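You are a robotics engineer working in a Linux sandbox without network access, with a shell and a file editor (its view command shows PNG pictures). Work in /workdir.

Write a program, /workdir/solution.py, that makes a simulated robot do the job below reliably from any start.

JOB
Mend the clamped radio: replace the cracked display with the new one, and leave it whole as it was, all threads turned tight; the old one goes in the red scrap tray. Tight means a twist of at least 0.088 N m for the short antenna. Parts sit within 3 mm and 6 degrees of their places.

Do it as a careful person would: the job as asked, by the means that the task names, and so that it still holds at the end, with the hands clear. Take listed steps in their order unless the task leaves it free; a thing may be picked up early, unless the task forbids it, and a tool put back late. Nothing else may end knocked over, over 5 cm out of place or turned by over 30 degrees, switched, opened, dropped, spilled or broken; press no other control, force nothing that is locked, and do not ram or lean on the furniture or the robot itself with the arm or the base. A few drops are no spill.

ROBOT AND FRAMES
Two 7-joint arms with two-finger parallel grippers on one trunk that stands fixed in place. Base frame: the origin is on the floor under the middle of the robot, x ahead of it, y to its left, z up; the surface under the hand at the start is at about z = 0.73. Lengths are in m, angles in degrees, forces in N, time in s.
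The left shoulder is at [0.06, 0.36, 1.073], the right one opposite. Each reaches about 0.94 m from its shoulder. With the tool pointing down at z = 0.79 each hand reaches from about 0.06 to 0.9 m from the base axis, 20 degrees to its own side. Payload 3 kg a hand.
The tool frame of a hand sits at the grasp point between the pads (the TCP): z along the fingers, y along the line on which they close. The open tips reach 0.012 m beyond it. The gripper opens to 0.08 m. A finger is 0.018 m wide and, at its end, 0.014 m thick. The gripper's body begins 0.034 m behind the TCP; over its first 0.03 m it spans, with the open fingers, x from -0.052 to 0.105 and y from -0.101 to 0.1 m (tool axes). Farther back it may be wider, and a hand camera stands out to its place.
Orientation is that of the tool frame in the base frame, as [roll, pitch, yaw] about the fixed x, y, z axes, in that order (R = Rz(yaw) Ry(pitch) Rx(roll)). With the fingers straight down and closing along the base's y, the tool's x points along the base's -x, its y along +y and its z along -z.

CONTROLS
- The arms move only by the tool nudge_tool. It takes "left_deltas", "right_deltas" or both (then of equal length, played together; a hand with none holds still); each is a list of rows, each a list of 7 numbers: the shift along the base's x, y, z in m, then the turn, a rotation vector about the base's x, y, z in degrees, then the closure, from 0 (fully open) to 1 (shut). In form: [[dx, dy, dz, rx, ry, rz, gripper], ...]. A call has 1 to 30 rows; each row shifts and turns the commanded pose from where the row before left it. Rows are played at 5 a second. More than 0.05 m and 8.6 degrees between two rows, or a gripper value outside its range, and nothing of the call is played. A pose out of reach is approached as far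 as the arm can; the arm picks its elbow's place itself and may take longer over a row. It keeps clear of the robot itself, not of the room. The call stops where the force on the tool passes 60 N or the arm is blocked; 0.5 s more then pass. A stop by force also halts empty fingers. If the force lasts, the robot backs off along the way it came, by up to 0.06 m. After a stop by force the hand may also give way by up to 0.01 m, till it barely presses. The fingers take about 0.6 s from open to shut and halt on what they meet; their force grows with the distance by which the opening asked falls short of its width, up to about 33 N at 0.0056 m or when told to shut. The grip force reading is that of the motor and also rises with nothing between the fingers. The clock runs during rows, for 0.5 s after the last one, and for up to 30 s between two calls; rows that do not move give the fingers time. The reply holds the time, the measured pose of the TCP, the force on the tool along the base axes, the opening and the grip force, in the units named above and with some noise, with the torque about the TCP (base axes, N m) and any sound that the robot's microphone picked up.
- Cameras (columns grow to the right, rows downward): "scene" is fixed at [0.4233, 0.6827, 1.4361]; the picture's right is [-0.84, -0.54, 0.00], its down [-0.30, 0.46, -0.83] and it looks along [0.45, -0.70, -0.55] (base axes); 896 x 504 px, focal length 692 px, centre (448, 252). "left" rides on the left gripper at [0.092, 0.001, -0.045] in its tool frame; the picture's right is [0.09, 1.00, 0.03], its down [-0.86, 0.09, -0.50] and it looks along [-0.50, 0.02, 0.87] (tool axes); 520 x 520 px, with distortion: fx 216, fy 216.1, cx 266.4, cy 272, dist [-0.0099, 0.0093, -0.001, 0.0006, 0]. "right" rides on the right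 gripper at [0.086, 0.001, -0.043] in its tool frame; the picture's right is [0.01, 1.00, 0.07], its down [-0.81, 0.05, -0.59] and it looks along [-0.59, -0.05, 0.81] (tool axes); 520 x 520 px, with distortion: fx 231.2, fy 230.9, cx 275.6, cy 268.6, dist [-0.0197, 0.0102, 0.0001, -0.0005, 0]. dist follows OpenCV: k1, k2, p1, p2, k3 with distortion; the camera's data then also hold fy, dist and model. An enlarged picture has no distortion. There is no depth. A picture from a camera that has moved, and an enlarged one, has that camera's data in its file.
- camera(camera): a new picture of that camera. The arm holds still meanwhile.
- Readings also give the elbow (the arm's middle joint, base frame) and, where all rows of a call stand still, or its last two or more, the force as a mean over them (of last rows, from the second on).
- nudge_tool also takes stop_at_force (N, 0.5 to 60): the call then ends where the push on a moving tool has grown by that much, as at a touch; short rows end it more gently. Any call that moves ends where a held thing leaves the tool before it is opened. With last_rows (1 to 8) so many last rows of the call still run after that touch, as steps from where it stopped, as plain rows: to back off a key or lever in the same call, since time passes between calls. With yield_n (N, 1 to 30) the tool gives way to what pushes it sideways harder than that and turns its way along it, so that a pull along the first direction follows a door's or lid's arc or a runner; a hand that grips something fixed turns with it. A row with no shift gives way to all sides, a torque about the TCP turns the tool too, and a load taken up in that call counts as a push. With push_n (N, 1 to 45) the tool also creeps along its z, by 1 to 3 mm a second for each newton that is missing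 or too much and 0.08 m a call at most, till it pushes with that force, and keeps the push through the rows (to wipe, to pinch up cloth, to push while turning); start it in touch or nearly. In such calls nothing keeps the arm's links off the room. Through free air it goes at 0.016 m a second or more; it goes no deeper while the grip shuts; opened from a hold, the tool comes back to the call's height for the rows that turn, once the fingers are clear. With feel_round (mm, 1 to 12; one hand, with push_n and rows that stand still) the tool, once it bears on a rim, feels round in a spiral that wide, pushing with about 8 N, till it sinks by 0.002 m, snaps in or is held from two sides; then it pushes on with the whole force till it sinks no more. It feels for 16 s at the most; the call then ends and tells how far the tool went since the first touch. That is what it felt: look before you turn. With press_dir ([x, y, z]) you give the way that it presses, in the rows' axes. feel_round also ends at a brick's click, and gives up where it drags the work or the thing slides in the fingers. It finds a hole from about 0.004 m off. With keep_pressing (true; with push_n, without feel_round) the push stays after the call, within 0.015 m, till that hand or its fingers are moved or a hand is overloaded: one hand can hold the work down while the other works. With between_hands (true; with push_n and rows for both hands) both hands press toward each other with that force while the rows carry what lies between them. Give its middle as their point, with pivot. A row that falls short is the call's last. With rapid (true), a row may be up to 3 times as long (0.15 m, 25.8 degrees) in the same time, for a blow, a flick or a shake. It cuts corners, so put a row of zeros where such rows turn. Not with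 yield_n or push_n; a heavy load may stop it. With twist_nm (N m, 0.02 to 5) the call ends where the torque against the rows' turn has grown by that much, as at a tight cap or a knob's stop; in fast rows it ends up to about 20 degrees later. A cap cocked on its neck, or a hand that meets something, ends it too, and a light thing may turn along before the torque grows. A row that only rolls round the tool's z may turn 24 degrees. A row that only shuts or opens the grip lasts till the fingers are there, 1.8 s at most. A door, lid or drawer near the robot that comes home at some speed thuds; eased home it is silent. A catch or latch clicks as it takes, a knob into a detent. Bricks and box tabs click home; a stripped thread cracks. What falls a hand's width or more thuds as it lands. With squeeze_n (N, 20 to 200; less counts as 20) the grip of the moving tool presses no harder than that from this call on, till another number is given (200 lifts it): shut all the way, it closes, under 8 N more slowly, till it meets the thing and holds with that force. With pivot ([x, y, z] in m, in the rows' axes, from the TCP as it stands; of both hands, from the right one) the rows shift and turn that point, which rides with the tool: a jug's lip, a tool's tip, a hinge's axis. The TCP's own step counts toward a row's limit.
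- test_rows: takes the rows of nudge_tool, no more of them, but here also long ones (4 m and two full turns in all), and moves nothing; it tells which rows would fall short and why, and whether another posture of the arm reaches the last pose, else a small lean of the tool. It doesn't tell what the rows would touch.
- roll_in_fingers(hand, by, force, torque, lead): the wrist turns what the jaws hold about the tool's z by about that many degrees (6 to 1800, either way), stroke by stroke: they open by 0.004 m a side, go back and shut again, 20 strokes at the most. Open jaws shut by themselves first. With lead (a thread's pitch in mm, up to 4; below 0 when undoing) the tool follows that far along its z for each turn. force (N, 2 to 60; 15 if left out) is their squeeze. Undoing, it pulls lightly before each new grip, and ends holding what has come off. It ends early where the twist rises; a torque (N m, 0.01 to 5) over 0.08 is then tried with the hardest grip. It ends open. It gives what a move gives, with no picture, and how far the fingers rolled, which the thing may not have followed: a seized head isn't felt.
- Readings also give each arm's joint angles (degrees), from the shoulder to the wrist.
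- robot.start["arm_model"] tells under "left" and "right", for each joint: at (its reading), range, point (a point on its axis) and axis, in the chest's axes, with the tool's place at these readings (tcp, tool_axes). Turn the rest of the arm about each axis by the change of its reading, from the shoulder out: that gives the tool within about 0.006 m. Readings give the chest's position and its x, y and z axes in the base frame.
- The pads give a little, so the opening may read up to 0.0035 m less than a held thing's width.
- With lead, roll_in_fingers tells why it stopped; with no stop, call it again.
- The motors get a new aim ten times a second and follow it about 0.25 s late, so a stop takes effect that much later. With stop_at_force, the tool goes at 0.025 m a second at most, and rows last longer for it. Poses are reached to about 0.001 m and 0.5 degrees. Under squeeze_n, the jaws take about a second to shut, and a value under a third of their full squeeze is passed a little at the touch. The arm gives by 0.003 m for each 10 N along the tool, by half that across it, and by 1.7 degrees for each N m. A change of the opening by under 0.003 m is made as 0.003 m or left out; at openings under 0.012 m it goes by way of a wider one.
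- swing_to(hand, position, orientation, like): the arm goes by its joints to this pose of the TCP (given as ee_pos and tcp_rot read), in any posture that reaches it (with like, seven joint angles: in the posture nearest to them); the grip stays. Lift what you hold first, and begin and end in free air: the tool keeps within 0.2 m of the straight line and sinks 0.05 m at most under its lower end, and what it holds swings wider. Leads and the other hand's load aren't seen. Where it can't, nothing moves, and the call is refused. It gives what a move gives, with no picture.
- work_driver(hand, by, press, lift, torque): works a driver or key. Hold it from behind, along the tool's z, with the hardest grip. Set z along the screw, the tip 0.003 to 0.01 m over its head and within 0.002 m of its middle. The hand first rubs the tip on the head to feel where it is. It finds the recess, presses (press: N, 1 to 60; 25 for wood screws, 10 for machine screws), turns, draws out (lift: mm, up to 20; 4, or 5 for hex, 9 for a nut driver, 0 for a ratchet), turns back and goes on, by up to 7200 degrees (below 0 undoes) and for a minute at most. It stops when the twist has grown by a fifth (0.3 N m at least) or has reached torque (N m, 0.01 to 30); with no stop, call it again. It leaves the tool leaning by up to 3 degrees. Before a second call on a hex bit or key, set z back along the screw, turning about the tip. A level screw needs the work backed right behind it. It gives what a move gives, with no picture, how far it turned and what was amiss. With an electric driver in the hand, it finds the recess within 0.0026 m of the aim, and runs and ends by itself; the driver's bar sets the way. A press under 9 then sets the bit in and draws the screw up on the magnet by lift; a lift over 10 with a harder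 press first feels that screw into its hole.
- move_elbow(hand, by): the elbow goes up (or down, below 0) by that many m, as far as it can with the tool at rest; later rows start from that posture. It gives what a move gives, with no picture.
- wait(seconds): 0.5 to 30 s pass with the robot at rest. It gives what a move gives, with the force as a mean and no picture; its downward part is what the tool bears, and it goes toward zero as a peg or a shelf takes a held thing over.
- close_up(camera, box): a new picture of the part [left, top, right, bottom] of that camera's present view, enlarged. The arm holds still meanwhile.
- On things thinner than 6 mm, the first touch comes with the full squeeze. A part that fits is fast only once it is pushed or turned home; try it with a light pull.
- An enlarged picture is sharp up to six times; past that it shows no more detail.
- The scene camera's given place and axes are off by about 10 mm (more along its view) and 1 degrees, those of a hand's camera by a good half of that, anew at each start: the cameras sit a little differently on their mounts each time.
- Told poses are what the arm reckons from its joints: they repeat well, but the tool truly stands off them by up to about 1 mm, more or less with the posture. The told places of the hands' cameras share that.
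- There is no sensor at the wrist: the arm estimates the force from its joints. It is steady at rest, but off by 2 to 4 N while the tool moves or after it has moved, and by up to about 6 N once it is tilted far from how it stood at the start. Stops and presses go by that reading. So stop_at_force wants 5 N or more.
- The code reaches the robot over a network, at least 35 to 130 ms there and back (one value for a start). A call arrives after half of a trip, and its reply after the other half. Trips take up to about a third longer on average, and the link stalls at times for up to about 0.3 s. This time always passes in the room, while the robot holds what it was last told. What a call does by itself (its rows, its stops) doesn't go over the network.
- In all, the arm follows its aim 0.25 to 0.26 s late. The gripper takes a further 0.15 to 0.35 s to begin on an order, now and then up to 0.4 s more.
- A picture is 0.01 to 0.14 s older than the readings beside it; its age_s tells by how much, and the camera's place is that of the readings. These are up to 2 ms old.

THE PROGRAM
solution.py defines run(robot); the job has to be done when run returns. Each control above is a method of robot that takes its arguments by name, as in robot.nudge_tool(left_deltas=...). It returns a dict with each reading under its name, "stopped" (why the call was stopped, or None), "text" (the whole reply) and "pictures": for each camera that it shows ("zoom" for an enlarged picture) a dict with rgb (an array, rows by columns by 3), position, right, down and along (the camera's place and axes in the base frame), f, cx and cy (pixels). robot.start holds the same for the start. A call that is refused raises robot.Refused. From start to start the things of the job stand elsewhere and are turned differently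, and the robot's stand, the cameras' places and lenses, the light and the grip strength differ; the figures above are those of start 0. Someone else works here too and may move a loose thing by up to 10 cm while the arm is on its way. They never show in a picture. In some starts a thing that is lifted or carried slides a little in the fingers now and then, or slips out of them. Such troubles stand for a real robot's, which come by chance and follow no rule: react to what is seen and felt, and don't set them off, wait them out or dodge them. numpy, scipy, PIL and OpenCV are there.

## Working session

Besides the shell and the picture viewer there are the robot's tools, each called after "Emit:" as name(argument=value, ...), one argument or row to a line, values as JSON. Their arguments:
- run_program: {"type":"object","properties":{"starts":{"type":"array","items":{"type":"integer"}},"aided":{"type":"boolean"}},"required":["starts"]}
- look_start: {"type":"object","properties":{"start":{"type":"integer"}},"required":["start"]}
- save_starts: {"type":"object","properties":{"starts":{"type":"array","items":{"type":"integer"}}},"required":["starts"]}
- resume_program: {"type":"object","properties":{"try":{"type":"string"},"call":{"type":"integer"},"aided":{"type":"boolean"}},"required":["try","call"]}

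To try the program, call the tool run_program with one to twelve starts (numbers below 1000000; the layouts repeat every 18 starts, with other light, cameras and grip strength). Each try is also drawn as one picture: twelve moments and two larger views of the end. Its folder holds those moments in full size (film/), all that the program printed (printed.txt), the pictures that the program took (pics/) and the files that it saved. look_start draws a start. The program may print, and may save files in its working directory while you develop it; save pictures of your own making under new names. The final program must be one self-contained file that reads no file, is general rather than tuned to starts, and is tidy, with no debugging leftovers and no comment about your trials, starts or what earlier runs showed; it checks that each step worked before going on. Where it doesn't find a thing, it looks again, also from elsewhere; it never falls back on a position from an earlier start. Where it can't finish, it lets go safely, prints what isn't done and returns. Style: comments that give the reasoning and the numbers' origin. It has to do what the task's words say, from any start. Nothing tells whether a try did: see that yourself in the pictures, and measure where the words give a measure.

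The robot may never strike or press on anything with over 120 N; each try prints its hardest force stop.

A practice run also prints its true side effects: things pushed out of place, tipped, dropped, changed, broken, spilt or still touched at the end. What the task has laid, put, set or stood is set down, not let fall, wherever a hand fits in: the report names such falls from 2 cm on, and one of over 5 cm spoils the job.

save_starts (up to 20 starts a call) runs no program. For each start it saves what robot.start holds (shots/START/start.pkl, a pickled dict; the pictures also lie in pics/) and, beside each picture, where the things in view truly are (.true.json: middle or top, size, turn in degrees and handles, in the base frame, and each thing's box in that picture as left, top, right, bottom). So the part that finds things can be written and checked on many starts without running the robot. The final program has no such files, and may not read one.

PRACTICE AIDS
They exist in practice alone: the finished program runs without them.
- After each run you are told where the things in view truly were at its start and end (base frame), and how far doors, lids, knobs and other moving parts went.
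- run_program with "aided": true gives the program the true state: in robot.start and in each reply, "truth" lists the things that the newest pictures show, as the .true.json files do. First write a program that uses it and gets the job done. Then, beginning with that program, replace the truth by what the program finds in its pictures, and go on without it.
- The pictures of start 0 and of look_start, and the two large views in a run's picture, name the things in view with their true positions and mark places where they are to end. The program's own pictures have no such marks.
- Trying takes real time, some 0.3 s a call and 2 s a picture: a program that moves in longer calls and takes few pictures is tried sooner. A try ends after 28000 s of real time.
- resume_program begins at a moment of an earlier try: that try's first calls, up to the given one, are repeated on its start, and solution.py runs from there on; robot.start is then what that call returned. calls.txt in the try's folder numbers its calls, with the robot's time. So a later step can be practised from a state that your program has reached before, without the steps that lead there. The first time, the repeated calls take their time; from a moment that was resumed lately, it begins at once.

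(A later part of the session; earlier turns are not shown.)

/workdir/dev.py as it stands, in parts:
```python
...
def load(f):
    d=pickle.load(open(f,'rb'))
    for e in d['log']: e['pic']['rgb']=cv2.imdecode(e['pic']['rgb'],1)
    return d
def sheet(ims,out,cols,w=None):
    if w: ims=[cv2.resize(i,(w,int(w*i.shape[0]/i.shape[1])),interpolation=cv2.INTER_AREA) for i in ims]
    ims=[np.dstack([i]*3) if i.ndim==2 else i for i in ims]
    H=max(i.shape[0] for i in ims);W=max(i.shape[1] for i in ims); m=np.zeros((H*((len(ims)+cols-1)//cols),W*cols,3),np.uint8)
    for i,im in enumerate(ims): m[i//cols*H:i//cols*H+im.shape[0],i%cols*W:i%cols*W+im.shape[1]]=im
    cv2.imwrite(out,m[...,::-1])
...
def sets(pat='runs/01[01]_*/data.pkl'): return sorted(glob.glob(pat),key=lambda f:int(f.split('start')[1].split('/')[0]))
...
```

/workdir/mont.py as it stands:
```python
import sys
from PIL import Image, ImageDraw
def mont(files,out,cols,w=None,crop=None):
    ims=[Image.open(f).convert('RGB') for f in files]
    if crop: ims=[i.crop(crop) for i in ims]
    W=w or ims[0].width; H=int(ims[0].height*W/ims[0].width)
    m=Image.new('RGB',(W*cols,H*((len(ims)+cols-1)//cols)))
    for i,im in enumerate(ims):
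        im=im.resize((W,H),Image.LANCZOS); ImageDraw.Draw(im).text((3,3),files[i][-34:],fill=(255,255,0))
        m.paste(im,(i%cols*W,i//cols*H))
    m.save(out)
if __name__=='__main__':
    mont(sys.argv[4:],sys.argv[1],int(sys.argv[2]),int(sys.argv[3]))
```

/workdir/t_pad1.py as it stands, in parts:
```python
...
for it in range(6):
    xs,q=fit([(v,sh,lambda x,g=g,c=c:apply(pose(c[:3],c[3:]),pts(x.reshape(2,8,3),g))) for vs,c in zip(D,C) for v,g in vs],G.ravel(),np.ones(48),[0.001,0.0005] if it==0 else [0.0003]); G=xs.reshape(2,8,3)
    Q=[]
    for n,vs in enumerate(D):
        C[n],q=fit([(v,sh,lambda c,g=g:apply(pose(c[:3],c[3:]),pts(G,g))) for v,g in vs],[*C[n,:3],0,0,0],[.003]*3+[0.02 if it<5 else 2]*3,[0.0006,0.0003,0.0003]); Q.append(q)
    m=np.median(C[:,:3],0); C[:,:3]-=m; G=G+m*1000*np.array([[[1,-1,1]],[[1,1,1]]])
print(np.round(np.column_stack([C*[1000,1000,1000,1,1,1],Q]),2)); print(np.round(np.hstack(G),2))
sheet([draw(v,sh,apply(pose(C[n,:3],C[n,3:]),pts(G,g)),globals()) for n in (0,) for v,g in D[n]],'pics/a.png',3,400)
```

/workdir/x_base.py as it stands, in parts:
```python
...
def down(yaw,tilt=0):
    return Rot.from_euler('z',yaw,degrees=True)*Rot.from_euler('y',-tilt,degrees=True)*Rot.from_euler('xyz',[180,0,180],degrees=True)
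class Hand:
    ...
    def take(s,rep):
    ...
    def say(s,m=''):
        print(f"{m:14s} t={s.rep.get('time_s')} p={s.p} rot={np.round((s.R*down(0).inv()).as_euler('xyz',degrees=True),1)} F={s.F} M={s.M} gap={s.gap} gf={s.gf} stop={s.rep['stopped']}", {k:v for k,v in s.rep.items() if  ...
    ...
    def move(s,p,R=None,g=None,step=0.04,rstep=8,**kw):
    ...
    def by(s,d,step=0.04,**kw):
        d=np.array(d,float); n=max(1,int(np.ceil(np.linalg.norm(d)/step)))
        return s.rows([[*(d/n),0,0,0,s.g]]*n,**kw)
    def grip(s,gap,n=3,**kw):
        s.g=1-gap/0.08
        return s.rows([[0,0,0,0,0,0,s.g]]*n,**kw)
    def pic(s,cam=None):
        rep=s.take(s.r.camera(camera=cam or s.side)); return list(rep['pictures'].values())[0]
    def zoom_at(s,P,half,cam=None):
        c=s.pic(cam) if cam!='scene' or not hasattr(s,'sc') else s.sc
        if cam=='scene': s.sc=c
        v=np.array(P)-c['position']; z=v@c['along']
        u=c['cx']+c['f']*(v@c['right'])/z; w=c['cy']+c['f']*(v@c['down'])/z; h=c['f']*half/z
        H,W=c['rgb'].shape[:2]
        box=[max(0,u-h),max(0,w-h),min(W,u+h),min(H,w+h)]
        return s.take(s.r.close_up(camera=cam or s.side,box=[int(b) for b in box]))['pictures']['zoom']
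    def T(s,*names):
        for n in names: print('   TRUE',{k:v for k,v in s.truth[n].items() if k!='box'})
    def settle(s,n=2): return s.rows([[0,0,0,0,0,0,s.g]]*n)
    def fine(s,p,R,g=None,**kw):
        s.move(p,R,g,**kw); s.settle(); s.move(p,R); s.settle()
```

View /workdir/pics/a.png

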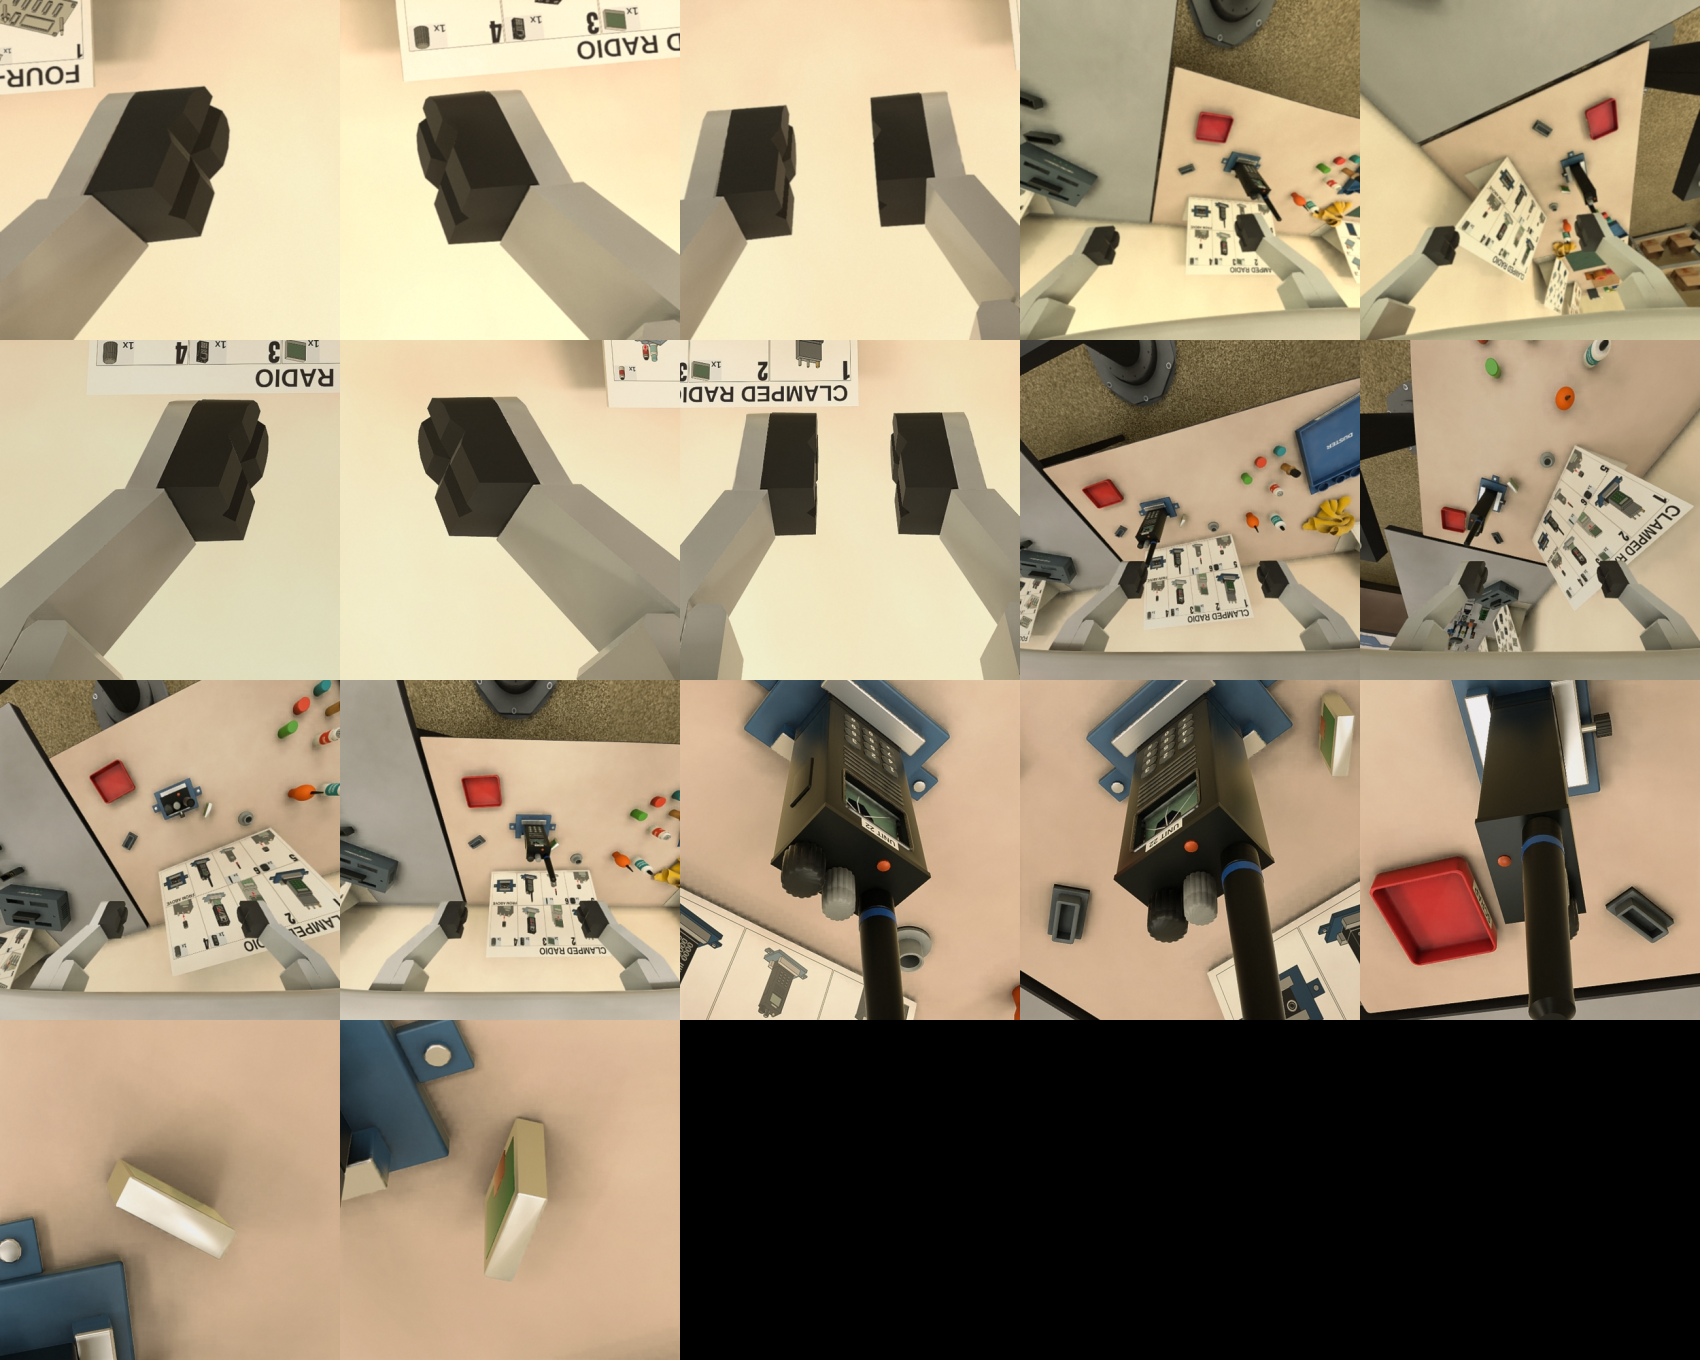

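```bash
cd /workdir && sed -i "s/,'pics\/a.png',3,400)/,'pics\/a.png',3)/" t_pad1.py && python t_pad1.py && python -c "
from dev import *
d=load('runs/011_start3/data.pkl')
for e in d['log']:
    if e['tag']=='pad' and e['side']=='left': print({k:v for k,v in e['pic'].items() if k!='rgb'},e['p'])
"
```

```text
[[-0.5   0.71 -0.32  0.06 -0.18  0.45  0.72]
 [ 0.    0.8   0.    0.16 -0.44  0.26  0.75]
 [-0.47  0.05 -4.11  0.13  0.1   0.41  0.74]
 [-0.08  0.87  0.46  0.33 -0.25  0.41  0.73]
 [-1.18 -0.04  0.51 -0.29 -0.44 -0.68  0.71]
 [-0.65  0.24 -0.85 -0.09 -0.03 -0.06  0.67]
 [ 0.08 -0.34  4.2  -0.01 -0.31  0.05  0.76]
 [ 0.81 -0.12  1.05  0.08 -0.13 -0.11  0.74]
 [-0.51 -0.06 -1.09 -0.38  0.06 -0.64  0.69]
 [ 0.7   0.2  -0.71  0.04 -0.08  0.    0.77]
 [ 0.51 -0.37  4.7  -0.08 -0.48  0.04  0.68]
 [ 0.2   0.17  1.61 -0.36  0.29 -0.49  0.65]
 [ 0.01 -0.35  1.29  0.07  0.25  0.24  0.73]
 [-0.15 -0.81 -0.44 -0.15  0.27 -0.82  0.66]
 [ 0.33  0.   -1.11  0.12  0.15  0.07  0.76]]
[[ 9.6   0.45  9.61  8.87  0.63  9.99]
 [ 9.4   6.97  9.88  9.77  7.13  9.47]
 [10.03  8.77  5.69  9.15  9.3   5.62]
 [10.18  8.74 -6.31  9.18  9.24 -6.39]
 [10.52  7.2  -6.69 10.5   7.89 -5.95]
 [-4.49  7.18 -6.7  -4.5   7.87 -6.01]
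 [-6.2   6.26 -6.33 -5.54  6.37 -6.6 ]
 [-5.99  0.66 -6.27 -5.51  0.77 -6.48]]
{'position': array([0.4052, 0.2779, 1.1414]), 'right': array([ 0.007,  1.   , -0.003]), 'down': array([ 0.5807, -0.0016,  0.8142]), 'along': array([ 0.8141, -0.0074, -0.5806]), 'f': 818.2, 'cx': 687.6, 'cy': -214.6, 'age_s': 0.025} [0.5002 0.2802 1.1302]
{'position': array([0.4052, 0.2779, 1.1414]), 'right': array([ 0.0069,  1.    , -0.003 ]), 'down': array([ 0.5807, -0.0016,  0.8141]), 'along': array([ 0.8141, -0.0074, -0.5807]), 'f': 809.0, 'cx': -225.6, 'cy': -212.5, 'age_s': 0.038} [0.5002 0.2802 1.1302]
{'position': array([0.4052, 0.2779, 1.1414]), 'right': array([ 0.0069,  1.    , -0.003 ]), 'down': array([ 0.5807, -0.0016,  0.8141]), 'along': array([ 0.8141, -0.0074, -0.5807]), 'f': 709.0, 'cx': 235.7, 'cy': -153.0, 'age_s': 0.027} [0.5002 0.2802 1.1302]
```

View /workdir/pics/a.png

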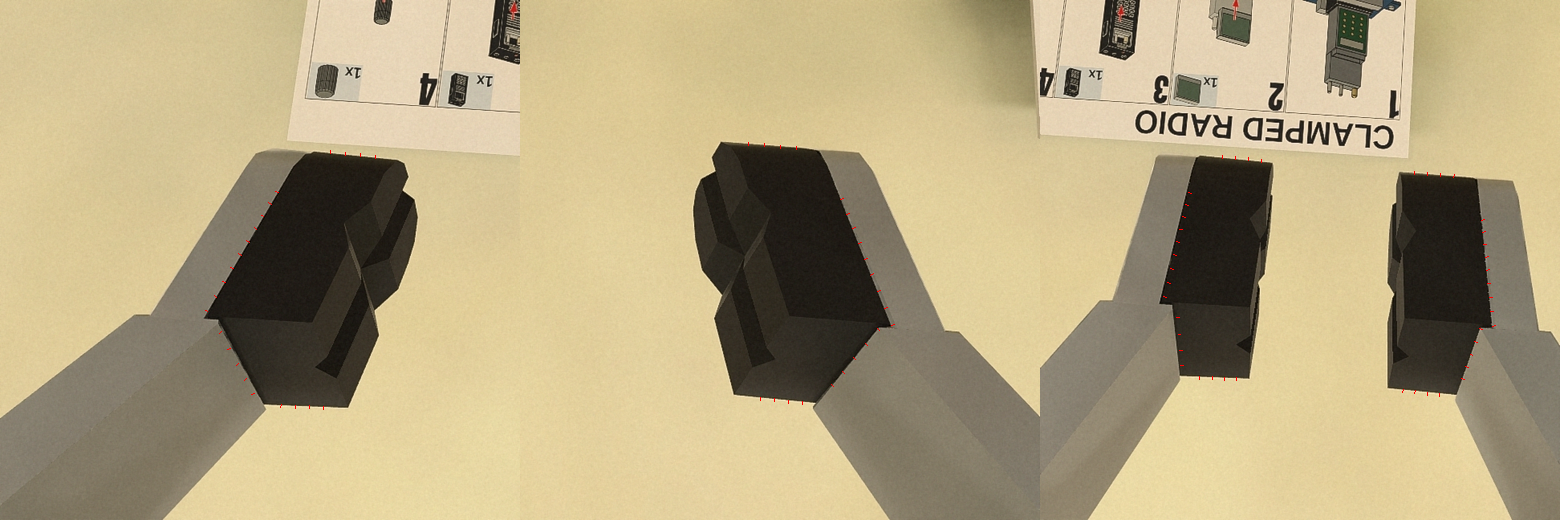

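```bash
cd /workdir && python - <<'E'
import re
s=open('t_pad1.py').read()
s=re.sub(r"G0=.*","G0=np.array([[7.5,1.5,11],[7.5,8,11],[7.7,9.8,6.6],[7.7,9.8,-5.3],[7.5,8.5,-5.4],[-6.5,8.5,-5.4],[-8,7.3,-5.5],[-8,1.7,-5.5]])",s)
s=s.replace("[0.001,0.0005] if it==0 else [0.0003]","[0.001,0.0005] if it<3 else [0.0003]").replace("[0.0006,0.0003,0.0003]","[0.001,0.0006,0.0003,0.0003]")
open('t_pad1.py','w').write(s)
E
python t_pad1.py
```

```text
[[-0.57  0.5  -0.55 -0.05 -0.2   0.09  0.98]
 [-0.08  0.67  0.    0.11  0.07  0.07  0.99]
 [-0.51 -0.13 -4.11 -0.01  0.04  0.16  1.  ]
 [-0.1   0.72  0.5   0.23 -0.25  0.24  0.84]
 [-1.16  0.15  0.03  0.01  0.01  0.11  0.98]
 [-0.72  0.22 -0.65  0.01 -0.11  0.03  1.  ]
 [ 0.06 -0.57  3.98 -0.07  0.01 -0.11  1.  ]
 [ 0.82 -0.26  0.97  0.07  0.02 -0.15  0.97]
 [-0.59  0.09 -0.96  0.09  0.14  0.17  1.  ]
 [ 0.69  0.   -0.88 -0.05 -0.08 -0.22  0.99]
 [ 0.85 -0.67  4.42 -0.07 -0.16  0.1   0.96]
 [ 0.52  0.43  1.54 -0.05 -0.05 -0.02  1.  ]
 [ 0.   -0.53  1.14  0.01  0.17  0.08  1.  ]
 [ 0.09 -0.57 -0.54  0.16 -0.03 -0.29  1.  ]
 [ 0.33 -0.16 -1.34  0.14 -0.01  0.09  0.95]]
[[ 7.01  1.23 11.45  6.27  1.96 11.84]
 [ 6.83  7.72 11.72  7.06  8.36 11.4 ]
 [ 9.08  9.24  6.83  8.91  9.58  6.82]
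 [ 9.24  9.2  -5.07  8.97  9.5  -5.08]
 [ 8.01  7.82 -5.67  8.02  8.16 -5.67]
 [-5.99  7.83 -5.63 -5.98  8.13 -5.75]
 [-8.69  7.07 -5.22 -8.52  7.61 -5.32]
 [-8.57  1.48 -5.13 -8.49  2.02 -5.2 ]]
```

View /workdir/pics/a.png

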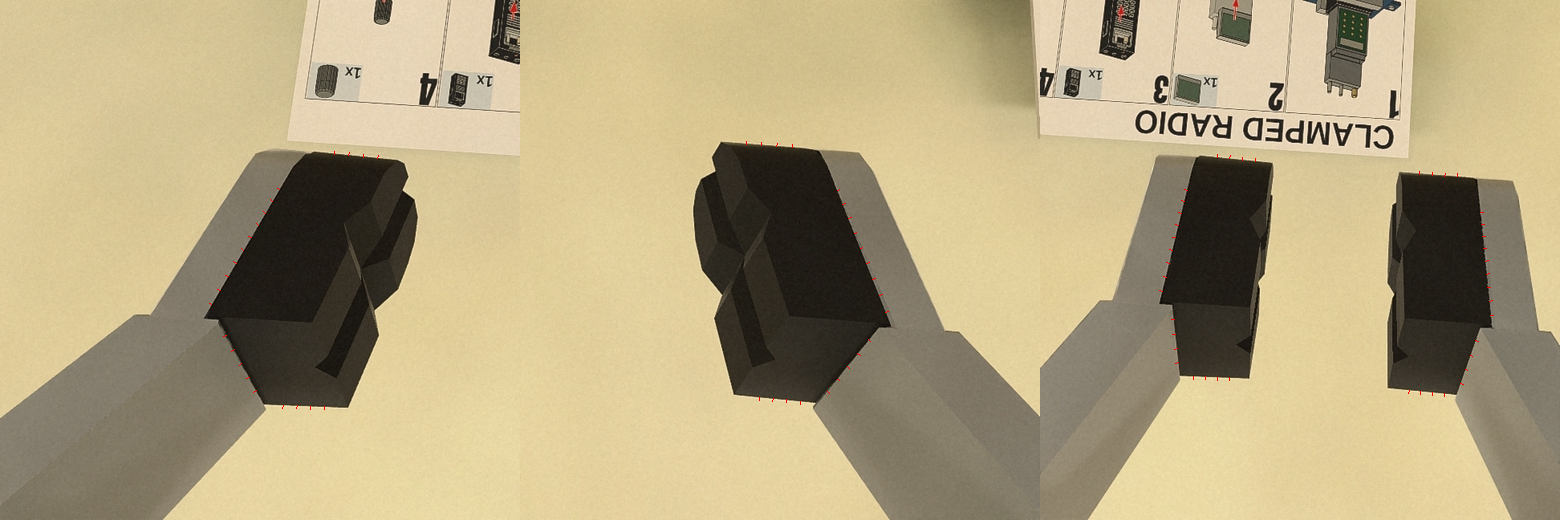

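```bash
cd /workdir && cp solution.py x_collect.py && cat x_base.py > solution.py && cat >> solution.py <<'E'
def run(robot):
    L=Hand(robot,'left'); Rh=Hand(robot,'right')
    print(robot.start['arm_model']['left'])
    Rh.move([0.35,-0.42,1.12],down(0))
    L.move([0.5,0.0,1.12],down(0)); L.pic()
    for rows in ([[0.1,0,0,0,0,0,0]],[[0.6,0,0,0,0,0,0],[0,0,-.1,0,0,0,0]],[[0,0,0,0,0,200,0]],[[0,0,0,0,0,-200,0]]):
        r=robot.test_rows(left_deltas=rows); print('TEST',{k:v for k,v in r.items() if k not in('truth',)})
    a=L.truth['short antenna']; yaw=a['yaw']+90; top=L.truth['radio housing']['foot_top_z'][1]; k=L.truth['volume knob']
    L.T('short antenna','volume knob')
    A=np.array([*a['centre'][:2],a['foot_top_z'][1]-0.021]); R=down(yaw-90)
    L.move(A+[0,0,0.06],R,g=0.55); L.fine(A,R); L.grip(0,squeeze_n=20); L.say('grip'); p1=L.p.copy()
    L.grip(0.03); L.by([*((p1-L.p)[:2]),0]); L.settle(); A=L.p.copy(); L.grip(0); L.say('grip2')
    for i in range(3):
        rep=L.take(robot.roll_in_fingers(hand='left',by=-1800,force=30,lead=-0.75)); L.say('roll')
        if 'come off' in str(rep['text']): break
        L.g=0.6; L.fine([*A[:2],L.p[2]],down(yaw-90))
    L.g=1; L.settle(); L.say('off'); zoff=L.p[2]
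    L.by([0,0,0.03],step=0.01); L.fine(A+[0,0,0.03],R); L.say('over'); L.zoom_at(L.p-[0,0,0.05],0.06); L.T('short antenna')
    L.by([0,0,-0.03],step=0.002,stop_at_force=5); L.say('touch'); L.pic(); L.T('short antenna')
    for i in range(3):
        rep=L.take(robot.roll_in_fingers(hand='left',by=1800,force=20,lead=0.75,torque=0.11)); L.say('roll'); print(rep['text'][-600:])
        L.g=0.6; L.fine([*A[:2],L.p[2]],down(yaw-90)); L.pic(); L.T('short antenna')
        if rep['stopped']: break
    L.grip(0,squeeze_n=200); L.say('regrip')
    for i in range(5):
        L.rows([[0,0,0,0,0,-0.1 if i<3 else -1,1]]+[[0,0,0,0,0,0,1]]*6); L.say('tw')
        if abs(L.M[2])>0.1: break
    L.grip(0.036); L.by([0,0,0.05]); L.pic(); L.T('short antenna')
E
```

```text
(no output)
```

Emit:
run_program(
  starts=[3,16],
  aided=true,
)

```text
start 3: the program ran to its end; ended at 197 s after 44 calls; force stops 0; side effects: none; picture: runs/012_start3/film.png
truly, at the start (base frame, m): new display middle [0.681, 0.127, 0.746], turned 142.0 degrees; radio housing middle [0.618, 0.053, 0.82], turned -92.0 degrees; channel knob middle [0.625, 0.05, 0.891], turned -92.0 degrees; volume knob middle [0.624, 0.032, 0.89], turned -92.0 degrees; short antenna middle [0.626, 0.073, 0.924], turned -92.0 degrees; cracked display middle [0.611, 0.053, 0.851], turned -92.0 degrees; red scrap tray top [0.503, -0.098, 0.729], turned 93.0 degrees; brush cap middle [0.573, 0.377, 0.744], turned 66.0 degrees; swab tube middle [0.629, 0.46, 0.758], turned -44.0 degrees; dusting brush middle [0.573, 0.497, 0.763], turned -110.0 degrees
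truly, at the end (base frame, m): new display middle [0.681, 0.127, 0.746], turned 142.0 degrees; radio housing middle [0.618, 0.053, 0.82], turned -92.0 degrees; channel knob middle [0.625, 0.05, 0.891], turned -92.0 degrees; volume knob middle [0.624, 0.032, 0.89], turned -92.0 degrees; short antenna middle [0.626, 0.073, 0.924], turned 123.0 degrees; cracked display middle [0.611, 0.053, 0.851], turned -92.0 degrees; red scrap tray top [0.503, -0.098, 0.729], turned 93.0 degrees; antenna holder middle [0.758, 0.234, 0.738], turned -65.0 degrees; leaflet middle [0.911, 0.098, 0.854], turned -89.0 degrees; scrap tray middle [0.503, -0.098, 0.736], turned 93.0 degrees; display holder middle [0.678, -0.147, 0.734], turned 34.0 degrees; battery pocket middle [0.518, -0.588, 0.748], turned -101.0 degrees
0.03  0.08] gap=0.0134 gf=20.5 stop=None {}
   TRUE {'name': 'short antenna', 'centre': [0.626, 0.073, 0.954], 'size': [0.016, 0.016, 0.087], 'yaw': 76.0, 'tilt': 0, 'foot_top_z': [0.911, 0.998]}
      !! 117.1 stopped in row 15 (left hand): the force on the tool changed by as much as was asked; the commanded pose now lies on the row's line, as far along as the tool got None
touch          t=117.1 p=[0.6262 0.0733 0.9493] rot=[ -0.1  -0.4 -91.9] F=[-0.2  0.9  1.1] M=[ 0.09 -0.08  0.11] gap=0.0134 gf=20.0 stop=stopped in row 15 (left hand): the force on the tool changed by as much as was asked; the commanded pose now lies on the row's line, as far along as the tool got {'stopped in row 15 (left hand)': "the force on the tool changed by as much as was asked; the commanded pose now lies on the row's line, as far along as the tool got"}
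   TRUE {'name': 'short antenna', 'centre': [0.626, 0.073, 0.927], 'size': [0.016, 0.016, 0.087], 'yaw': 76.0, 'tilt': 0, 'foot_top_z': [0.884, 0.97]}
      !! 186.0 the twist at the wrist rose to the torque asked for None
roll           t=186.0 p=[0.6258 0.0725 0.9481] rot=[ 1.000e-01 -9.000e-01 -1.621e+02] F=[ 0.9 -0.1 -0.3] M=[0.12 0.07 0.02] gap=0.0223 gf=0.0 stop=the twist at the wrist rose to the torque asked for {'fingers rolled': 1001.0, 'strokes': 8}
, 105.8, -16.0, 53.1, -125.0]
left_elbow: [0.2642, 0.323, 1.3261]
right_ee_pos: [0.3502, -0.4197, 1.1201]
right_tcp_rot: [180.0, 0.0, -179.9]
right_wrist_force: [-0.5, -0.3, 1.0]
right_mean force: [-0.63, -0.43, 0.9]
right_moment: [-0.01, 0.07, 0.08]
right_finger_gap: 0.0799
right_grasp_force: 0.0
right_joint angles: [1.1, -49.7, -10.1, 153.2, -7.9, 76.3, -3.7]
right_elbow: [-0.1282, -0.378, 1.3389]
chest position: [-0.0002, -0.0, 1.073]
chest axes: [[1.0, 0.0, 0.0], [0.0, 1.0, 0.0], [0.0, 0.0, 1.0]]
fingers rolled: 1001.0
strokes: 8
stopped: the twist at the wrist rose to the torque asked for
   TRUE {'name': 'short antenna', 'centre': [0.626, 0.073, 0.924], 'size': [0.016, 0.016, 0.087], 'yaw': 123.0, 'tilt': 0, 'foot_top_z': [0.881, 0.968]}
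regrip         t=192.8 p=[0.6261 0.0734 0.9489] rot=[  0.1   0.3 -91.8] F=[1.6 2.3 1.7] M=[-0.2   0.03  0.02] gap=0.0134 gf=50.5 stop=None {}
tw             t=194.8 p=[0.6261 0.0734 0.9489] rot=[ -0.    0.3 -91.8] F=[1.8 0.6 0.3] M=[-0.06  0.16 -0.19] gap=0.0134 gf=50.7 stop=None {}
   TRUE {'name': 'short antenna', 'centre': [0.626, 0.073, 0.924], 'size': [0.016, 0.016, 0.087], 'yaw': 123.0, 'tilt': 0, 'foot_top_z': [0.881, 0.968]}

start 16: the program ran to its end; ended at 198 s after 45 calls; force stops 0; side effects: none; picture: runs/012_start16/film.png
truly, at the start (base frame, m): new display middle [0.746, -0.036, 0.726], turned -175.0 degrees; radio housing middle [0.633, 0.082, 0.802], turned -82.0 degrees; channel knob middle [0.64, 0.081, 0.874], turned -82.0 degrees; volume knob middle [0.643, 0.063, 0.873], turned -82.0 degrees; short antenna middle [0.637, 0.103, 0.907], turned -82.0 degrees; cracked display middle [0.626, 0.081, 0.833], turned -82.0 degrees; red scrap tray top [0.611, -0.077, 0.71], turned -143.0 degrees; swab tube middle [0.61, 0.424, 0.741], turned -122.0 degrees; brush cap middle [0.536, 0.436, 0.726], turned 137.0 degrees; scrap tray middle [0.611, -0.077, 0.717], turned -143.0 degrees; display holder middle [0.804, -0.11, 0.714], turned 43.0 degrees
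truly, at the end (base frame, m): new display middle [0.746, -0.036, 0.726], turned -175.0 degrees; radio housing middle [0.633, 0.082, 0.802], turned -82.0 degrees; channel knob middle [0.64, 0.081, 0.874], turned -82.0 degrees; volume knob middle [0.643, 0.063, 0.873], turned -82.0 degrees; short antenna middle [0.637, 0.103, 0.907], turned -127.0 degrees; cracked display middle [0.626, 0.081, 0.833], turned -82.0 degrees; red scrap tray top [0.611, -0.077, 0.71], turned -143.0 degrees; scrap tray middle [0.611, -0.077, 0.717], turned -143.0 degrees; leaflet middle [0.938, 0.142, 0.84], turned -78.0 degrees; display holder middle [0.804, -0.11, 0.714], turned 43.0 degrees; antenna holder middle [0.755, 0.353, 0.718], turned -99.0 degrees; swab tube middle [0.61, 0.424, 0.741], turned -122.0 degrees; air blower middle [0.746, 0.423, 0.759], turned -58.0 degrees; brush cap middle [0.536, 0.436, 0.726], turned 137.0 degrees
88], 'yaw': 79.0, 'tilt': 0, 'foot_top_z': [0.894, 0.982]}
      !! 117.1 stopped in row 15 (left hand): the force on the tool changed by as much as was asked; the commanded pose now lies on the row's line, as far along as the tool got None
touch          t=117.1 p=[0.6365 0.1026 0.932 ] rot=[ -0.1   0.  -82.1] F=[ 0.9 -0.8  1. ] M=[ 0.15 -0.04  0.03] gap=0.0136 gf=20.8 stop=stopped in row 15 (left hand): the force on the tool changed by as much as was asked; the commanded pose now lies on the row's line, as far along as the tool got {'stopped in row 15 (left hand)': "the force on the tool changed by as much as was asked; the commanded pose now lies on the row's line, as far along as the tool got"}
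   TRUE {'name': 'short antenna', 'centre': [0.637, 0.103, 0.91], 'size': [0.016, 0.016, 0.088], 'yaw': 80.0, 'tilt': 0, 'foot_top_z': [0.866, 0.954]}
      !! 184.8 the twist at the wrist rose to the torque asked for None
roll           t=184.8 p=[0.6366 0.1033 0.93  ] rot=[  0.   -0.4 -52.7] F=[-0.6 -0.4  0.6] M=[0.13 0.03 0.06] gap=0.0224 gf=0.1 stop=the twist at the wrist rose to the torque asked for {'fingers rolled': 909.0, 'strokes': 8}
13.5, 108.5, -7.1, 48.1, -24.2]
left_elbow: [0.2528, 0.3009, 1.3299]
right_ee_pos: [0.3509, -0.4196, 1.1195]
right_tcp_rot: [-180.0, 0.0, 179.9]
right_wrist_force: [0.0, 0.4, 0.5]
right_mean force: [-0.04, 0.38, 0.52]
right_moment: [-0.06, 0.12, -0.05]
right_finger_gap: 0.0801
right_grasp_force: 0.0
right_joint angles: [0.4, -49.5, -9.6, 153.2, -7.5, 76.0, -4.0]
right_elbow: [-0.128, -0.375, 1.3399]
chest position: [-0.0001, -0.0, 1.0732]
chest axes: [[1.0, 0.0, 0.0], [0.0, 1.0, 0.0], [0.0, 0.0, 1.0]]
fingers rolled: 909.0
strokes: 8
stopped: the twist at the wrist rose to the torque asked for
   TRUE {'name': 'short antenna', 'centre': [0.637, 0.103, 0.907], 'size': [0.016, 0.016, 0.088], 'yaw': -127.0, 'tilt': 0, 'foot_top_z': [0.863, 0.951]}
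regrip         t=190.7 p=[0.6363 0.1032 0.9292] rot=[ -0.2   0.  -82.1] F=[ 0.3 -2.5  1.9] M=[ 0.73 -0.37 -0.04] gap=0.0133 gf=52.5 stop=None {}
tw             t=192.7 p=[0.6362 0.1032 0.9292] rot=[ -0.1   0.1 -82.1] F=[ 4.5 -0.3  0.5] M=[-0.49  0.12  0.01] gap=0.0133 gf=52.3 stop=None {}
tw             t=194.7 p=[0.6363 0.1032 0.9292] rot=[ -0.1   0.1 -82.1] F=[ 2.2 -1.2  1.6] M=[ 0.62 -0.18  0.28] gap=0.0133 gf=52.2 stop=None {}
   TRUE {'name': 'short antenna', 'centre': [0.637, 0.103, 0.907], 'size': [0.016, 0.016, 0.088], 'yaw': -127.0, 'tilt': 0, 'foot_top_z': [0.863, 0.951]}
```

```bash
cd /workdir && head -22 runs/012_start3/printed.txt | cut -c1-1500
```

```text
{'at': [0.57, -8.47, -0.5, 111.14, -0.08, 77.31, 0.22], 'range': [[-164.0, 164.0], [-99.0, 99.0], [-164.0, 164.0], [6.0, 174.0], [-164.0, 164.0], [-33.0, 179.0], [-209.0, 119.0]], 'point': [[0.06, 0.36, 0.0], [0.06, 0.36, 0.0], [0.0134, 0.3605, 0.3126], [0.095, 0.3604, 0.3247], [0.4878, 0.3599, 0.321], [0.4878, 0.3599, 0.321], [0.5758, 0.3598, 0.2141]], 'axis': [[0.0, 0.0, -1.0], [0.0099, 1.0, 0.0], [0.1474, -0.0015, -0.9891], [0.0012, 1.0, -0.0013], [-0.9757, 0.0015, 0.2193], [0.0015, 1.0, 0.0001], [-0.0005, -0.0001, 1.0]], 'slides': [False, False, False, False, False, False, False], 'tcp': [0.5759, 0.3598, 0.1141], 'tool_axes': [[-1.0, -0.0024, -0.0005], [-0.0024, 1.0, 0.0001], [0.0005, 0.0001, -1.0]]}
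TEST {'stopped': None, 'text': 'every row is in reach', 'every row is in reach': '', 'pictures': {}}
TEST {'stopped': None, 'text': 'left hand would fall short: row 1, 2 (row 1: the arm is stretched; short by 0.369 m and 0.0 degrees; no clear posture reaches the last pose from here)', 'left hand would fall short': 'row 1, 2 (row 1: the arm is stretched; short by 0.369 m and 0.0 degrees; no clear posture reaches the last pose from here)', 'pictures': {}}
TEST {'stopped': None, 'text': 'left hand would fall short: row 1 (row 1: joint 7 at its end (1 is at the shoulder); short by 0.0 m and 75.0 degrees; another posture of the arm reaches the last pose)', 'left hand would fall short': 'row 1 (row 1: joint 7 at its end (1 is at the shoulder); short by 0.0 m and 75.0 degrees; another posture of the arm reaches the last pose)', 'pictures': {}}
TEST {'stopped': None, 'text': 'every row is in reach', 'every row is in reach': '', 'pictures': {}}
   TRUE {'name': 'short antenna', 'centre': [0.626, 0.073, 0.924], 'size': [0.016, 0.016, 0.087], 'yaw': -92.0, 'tilt': 0, 'foot_top_z': [0.881, 0.968]}
   TRUE {'name': 'volume knob', 'centre': [0.624, 0.032, 0.89], 'size': [0.018, 0.018, 0.017], 'yaw': -92.0, 'tilt': 0, 'foot_top_z': [0.881, 0.899]}
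grip           t=14.7 p=[0.6261 0.0733 0.9463] rot=[ -0.1  -0.2 -91.7] F=[-0.6  0.1  0.4] M=[ 0.   -0.19  0.02] gap=0.0137 gf=20.0 stop=None {}
grip2          t=20.0 p=[0.6261 0.0733 0.9463] rot=[ -0.1  -0.2 -91.7] F=[-1.1 -0.7  0.4] M=[-0.07 -0.16 -0.01] gap=0.0137 gf=18.3 stop=None {}
roll           t=85.4 p=[0.626  0.0726 0.9489] rot=[-0.2  0.7 78.3] F=[ 0.4 -0.1  0. ] M=[ 0.21 -0.16  0.06] gap=0.0227 gf=0.1 stop=None {'fingers rolled': -890.0, 'strokes': 6}
      !! 102.5 it has come off its thread and is still held None
roll           t=102.5 p=[0.6255 0.0725 0.9541] rot=[-0.1  0.2 77.6] F=[1.3 0.6 0.7] M=[ 0.07  0.05 -0.17] gap=0.0134 gf=30.3 stop=it has come off its thread and is still held {'fingers rolled': -170.0, 'strokes': 2}
off            t=104.0 p=[0.6255 0.0725 0.9541] rot=[-0.1  0.2 77.6] F=[1.2 0.7 0.5] M=[ 0.06  0.04 -0.17] gap=0.0134 gf=19.9 stop=None {}
over           t=113.0 p=[0.6264 0.0733 0.9763] rot=[ -0.1  -0.4 -92. ] F=[-0.8 -0.1  2.2] M=[ 0.14 -0.03  0.08] gap=0.0134 gf=20.5 stop=None {}
   TRUE {'name': 'short antenna', 'centre': [0.626, 0.073, 0.954], 'size': [0.016, 0.016, 0.087], 'yaw': 76.0, 'tilt': 0, 'foot_top_z': [0.911, 0.998]}
      !! 117.1 stopped in row 15 (left hand): the force on the tool changed by as much as was asked; the commanded pose now lies on the row's line, as far along as the tool got None
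touch          t=117.1 p=[0.6262 0.0733 0.9493] rot=[ -0.1  -0.4 -91.9] F=[-0.2  0.9  1.1] M=[ 0.09 -0.08  0.11] gap=0.0134 gf=20.0 stop=stopped in row 15 (left hand): the force on the tool changed by as much as was asked; the commanded pose now lies on the row's line, as far along as the tool got {'stopped in row 15 (left hand)': "the force on the tool changed by as much as was asked; the commanded pose now lies on the row's line, as far along as the tool got"}
   TRUE {'name': 'short antenna', 'centre': [0.626, 0.073, 0.927], 'size': [0.016, 0.016, 0.087], 'yaw': 76.0, 'tilt': 0, 'foot_top_z': [0.884, 0.97]}
      !! 186.0 the twist at the wrist rose to the torque asked for None
roll           t=186.0 p=[0.6258 0.0725 0.9481] rot=[ 1.000e-01 -9.000e-01 -1.621e+02] F=[ 0.9 -0.1 -0.3] M=[0.12 0.07 0.02] gap=0.0223 gf=0.0 stop=the twist at the wrist rose to the torque asked for {'fingers rolled': 1001.0, 'strokes': 8}
, 105.8, -16.0, 53.1, -125.0]
left_elbow: [0.2642, 0.323, 1.3261]
```

```bash
cd /workdir; ls runs/012_start3/film runs/012_start3; python mont.py pics/a.png 3 600 $(ls runs/012_start3/film/* | sed -n '2p;4p;6p;8p;10p;12p')
```

```text
runs/012_start3:
calls.txt
film
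film.png
pics
printed.txt
solution.py

runs/012_start3/film:
00_0s.png
01_5s.png
02_10s.png
03_16s.png
04_85s.png
05_91s.png
06_103s.png
07_110s.png
08_117s.png
09_186s.png
10_196s.png
11_197s.png
```

View /workdir/pics/a.png

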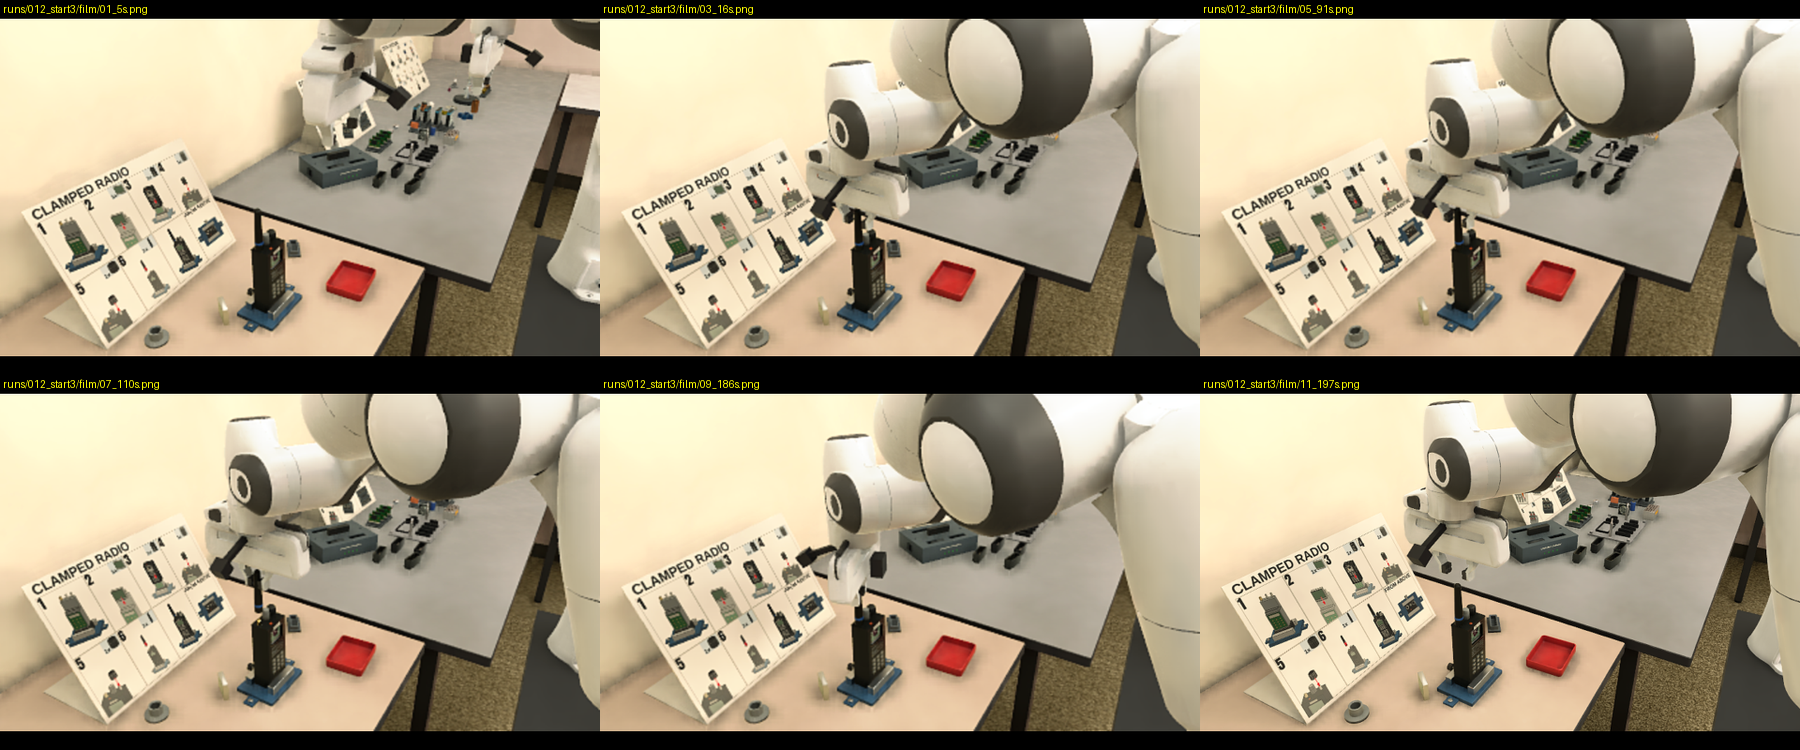

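```bash
cd /workdir && python -c "
from dev import *
ims=[]
for f in sets():
    d=load(f); e=[e for e in d['log'] if e['tag']=='survey'][-1]; im=e['pic']['rgb'][:440].copy(); cv2.putText(im,f.split('start')[1][:-9],(5,25),0,0.9,(255,0,255),2); ims.append(im)
sheet(ims,'pics/a.png',4,440)
"
```

```text
(no output)
```

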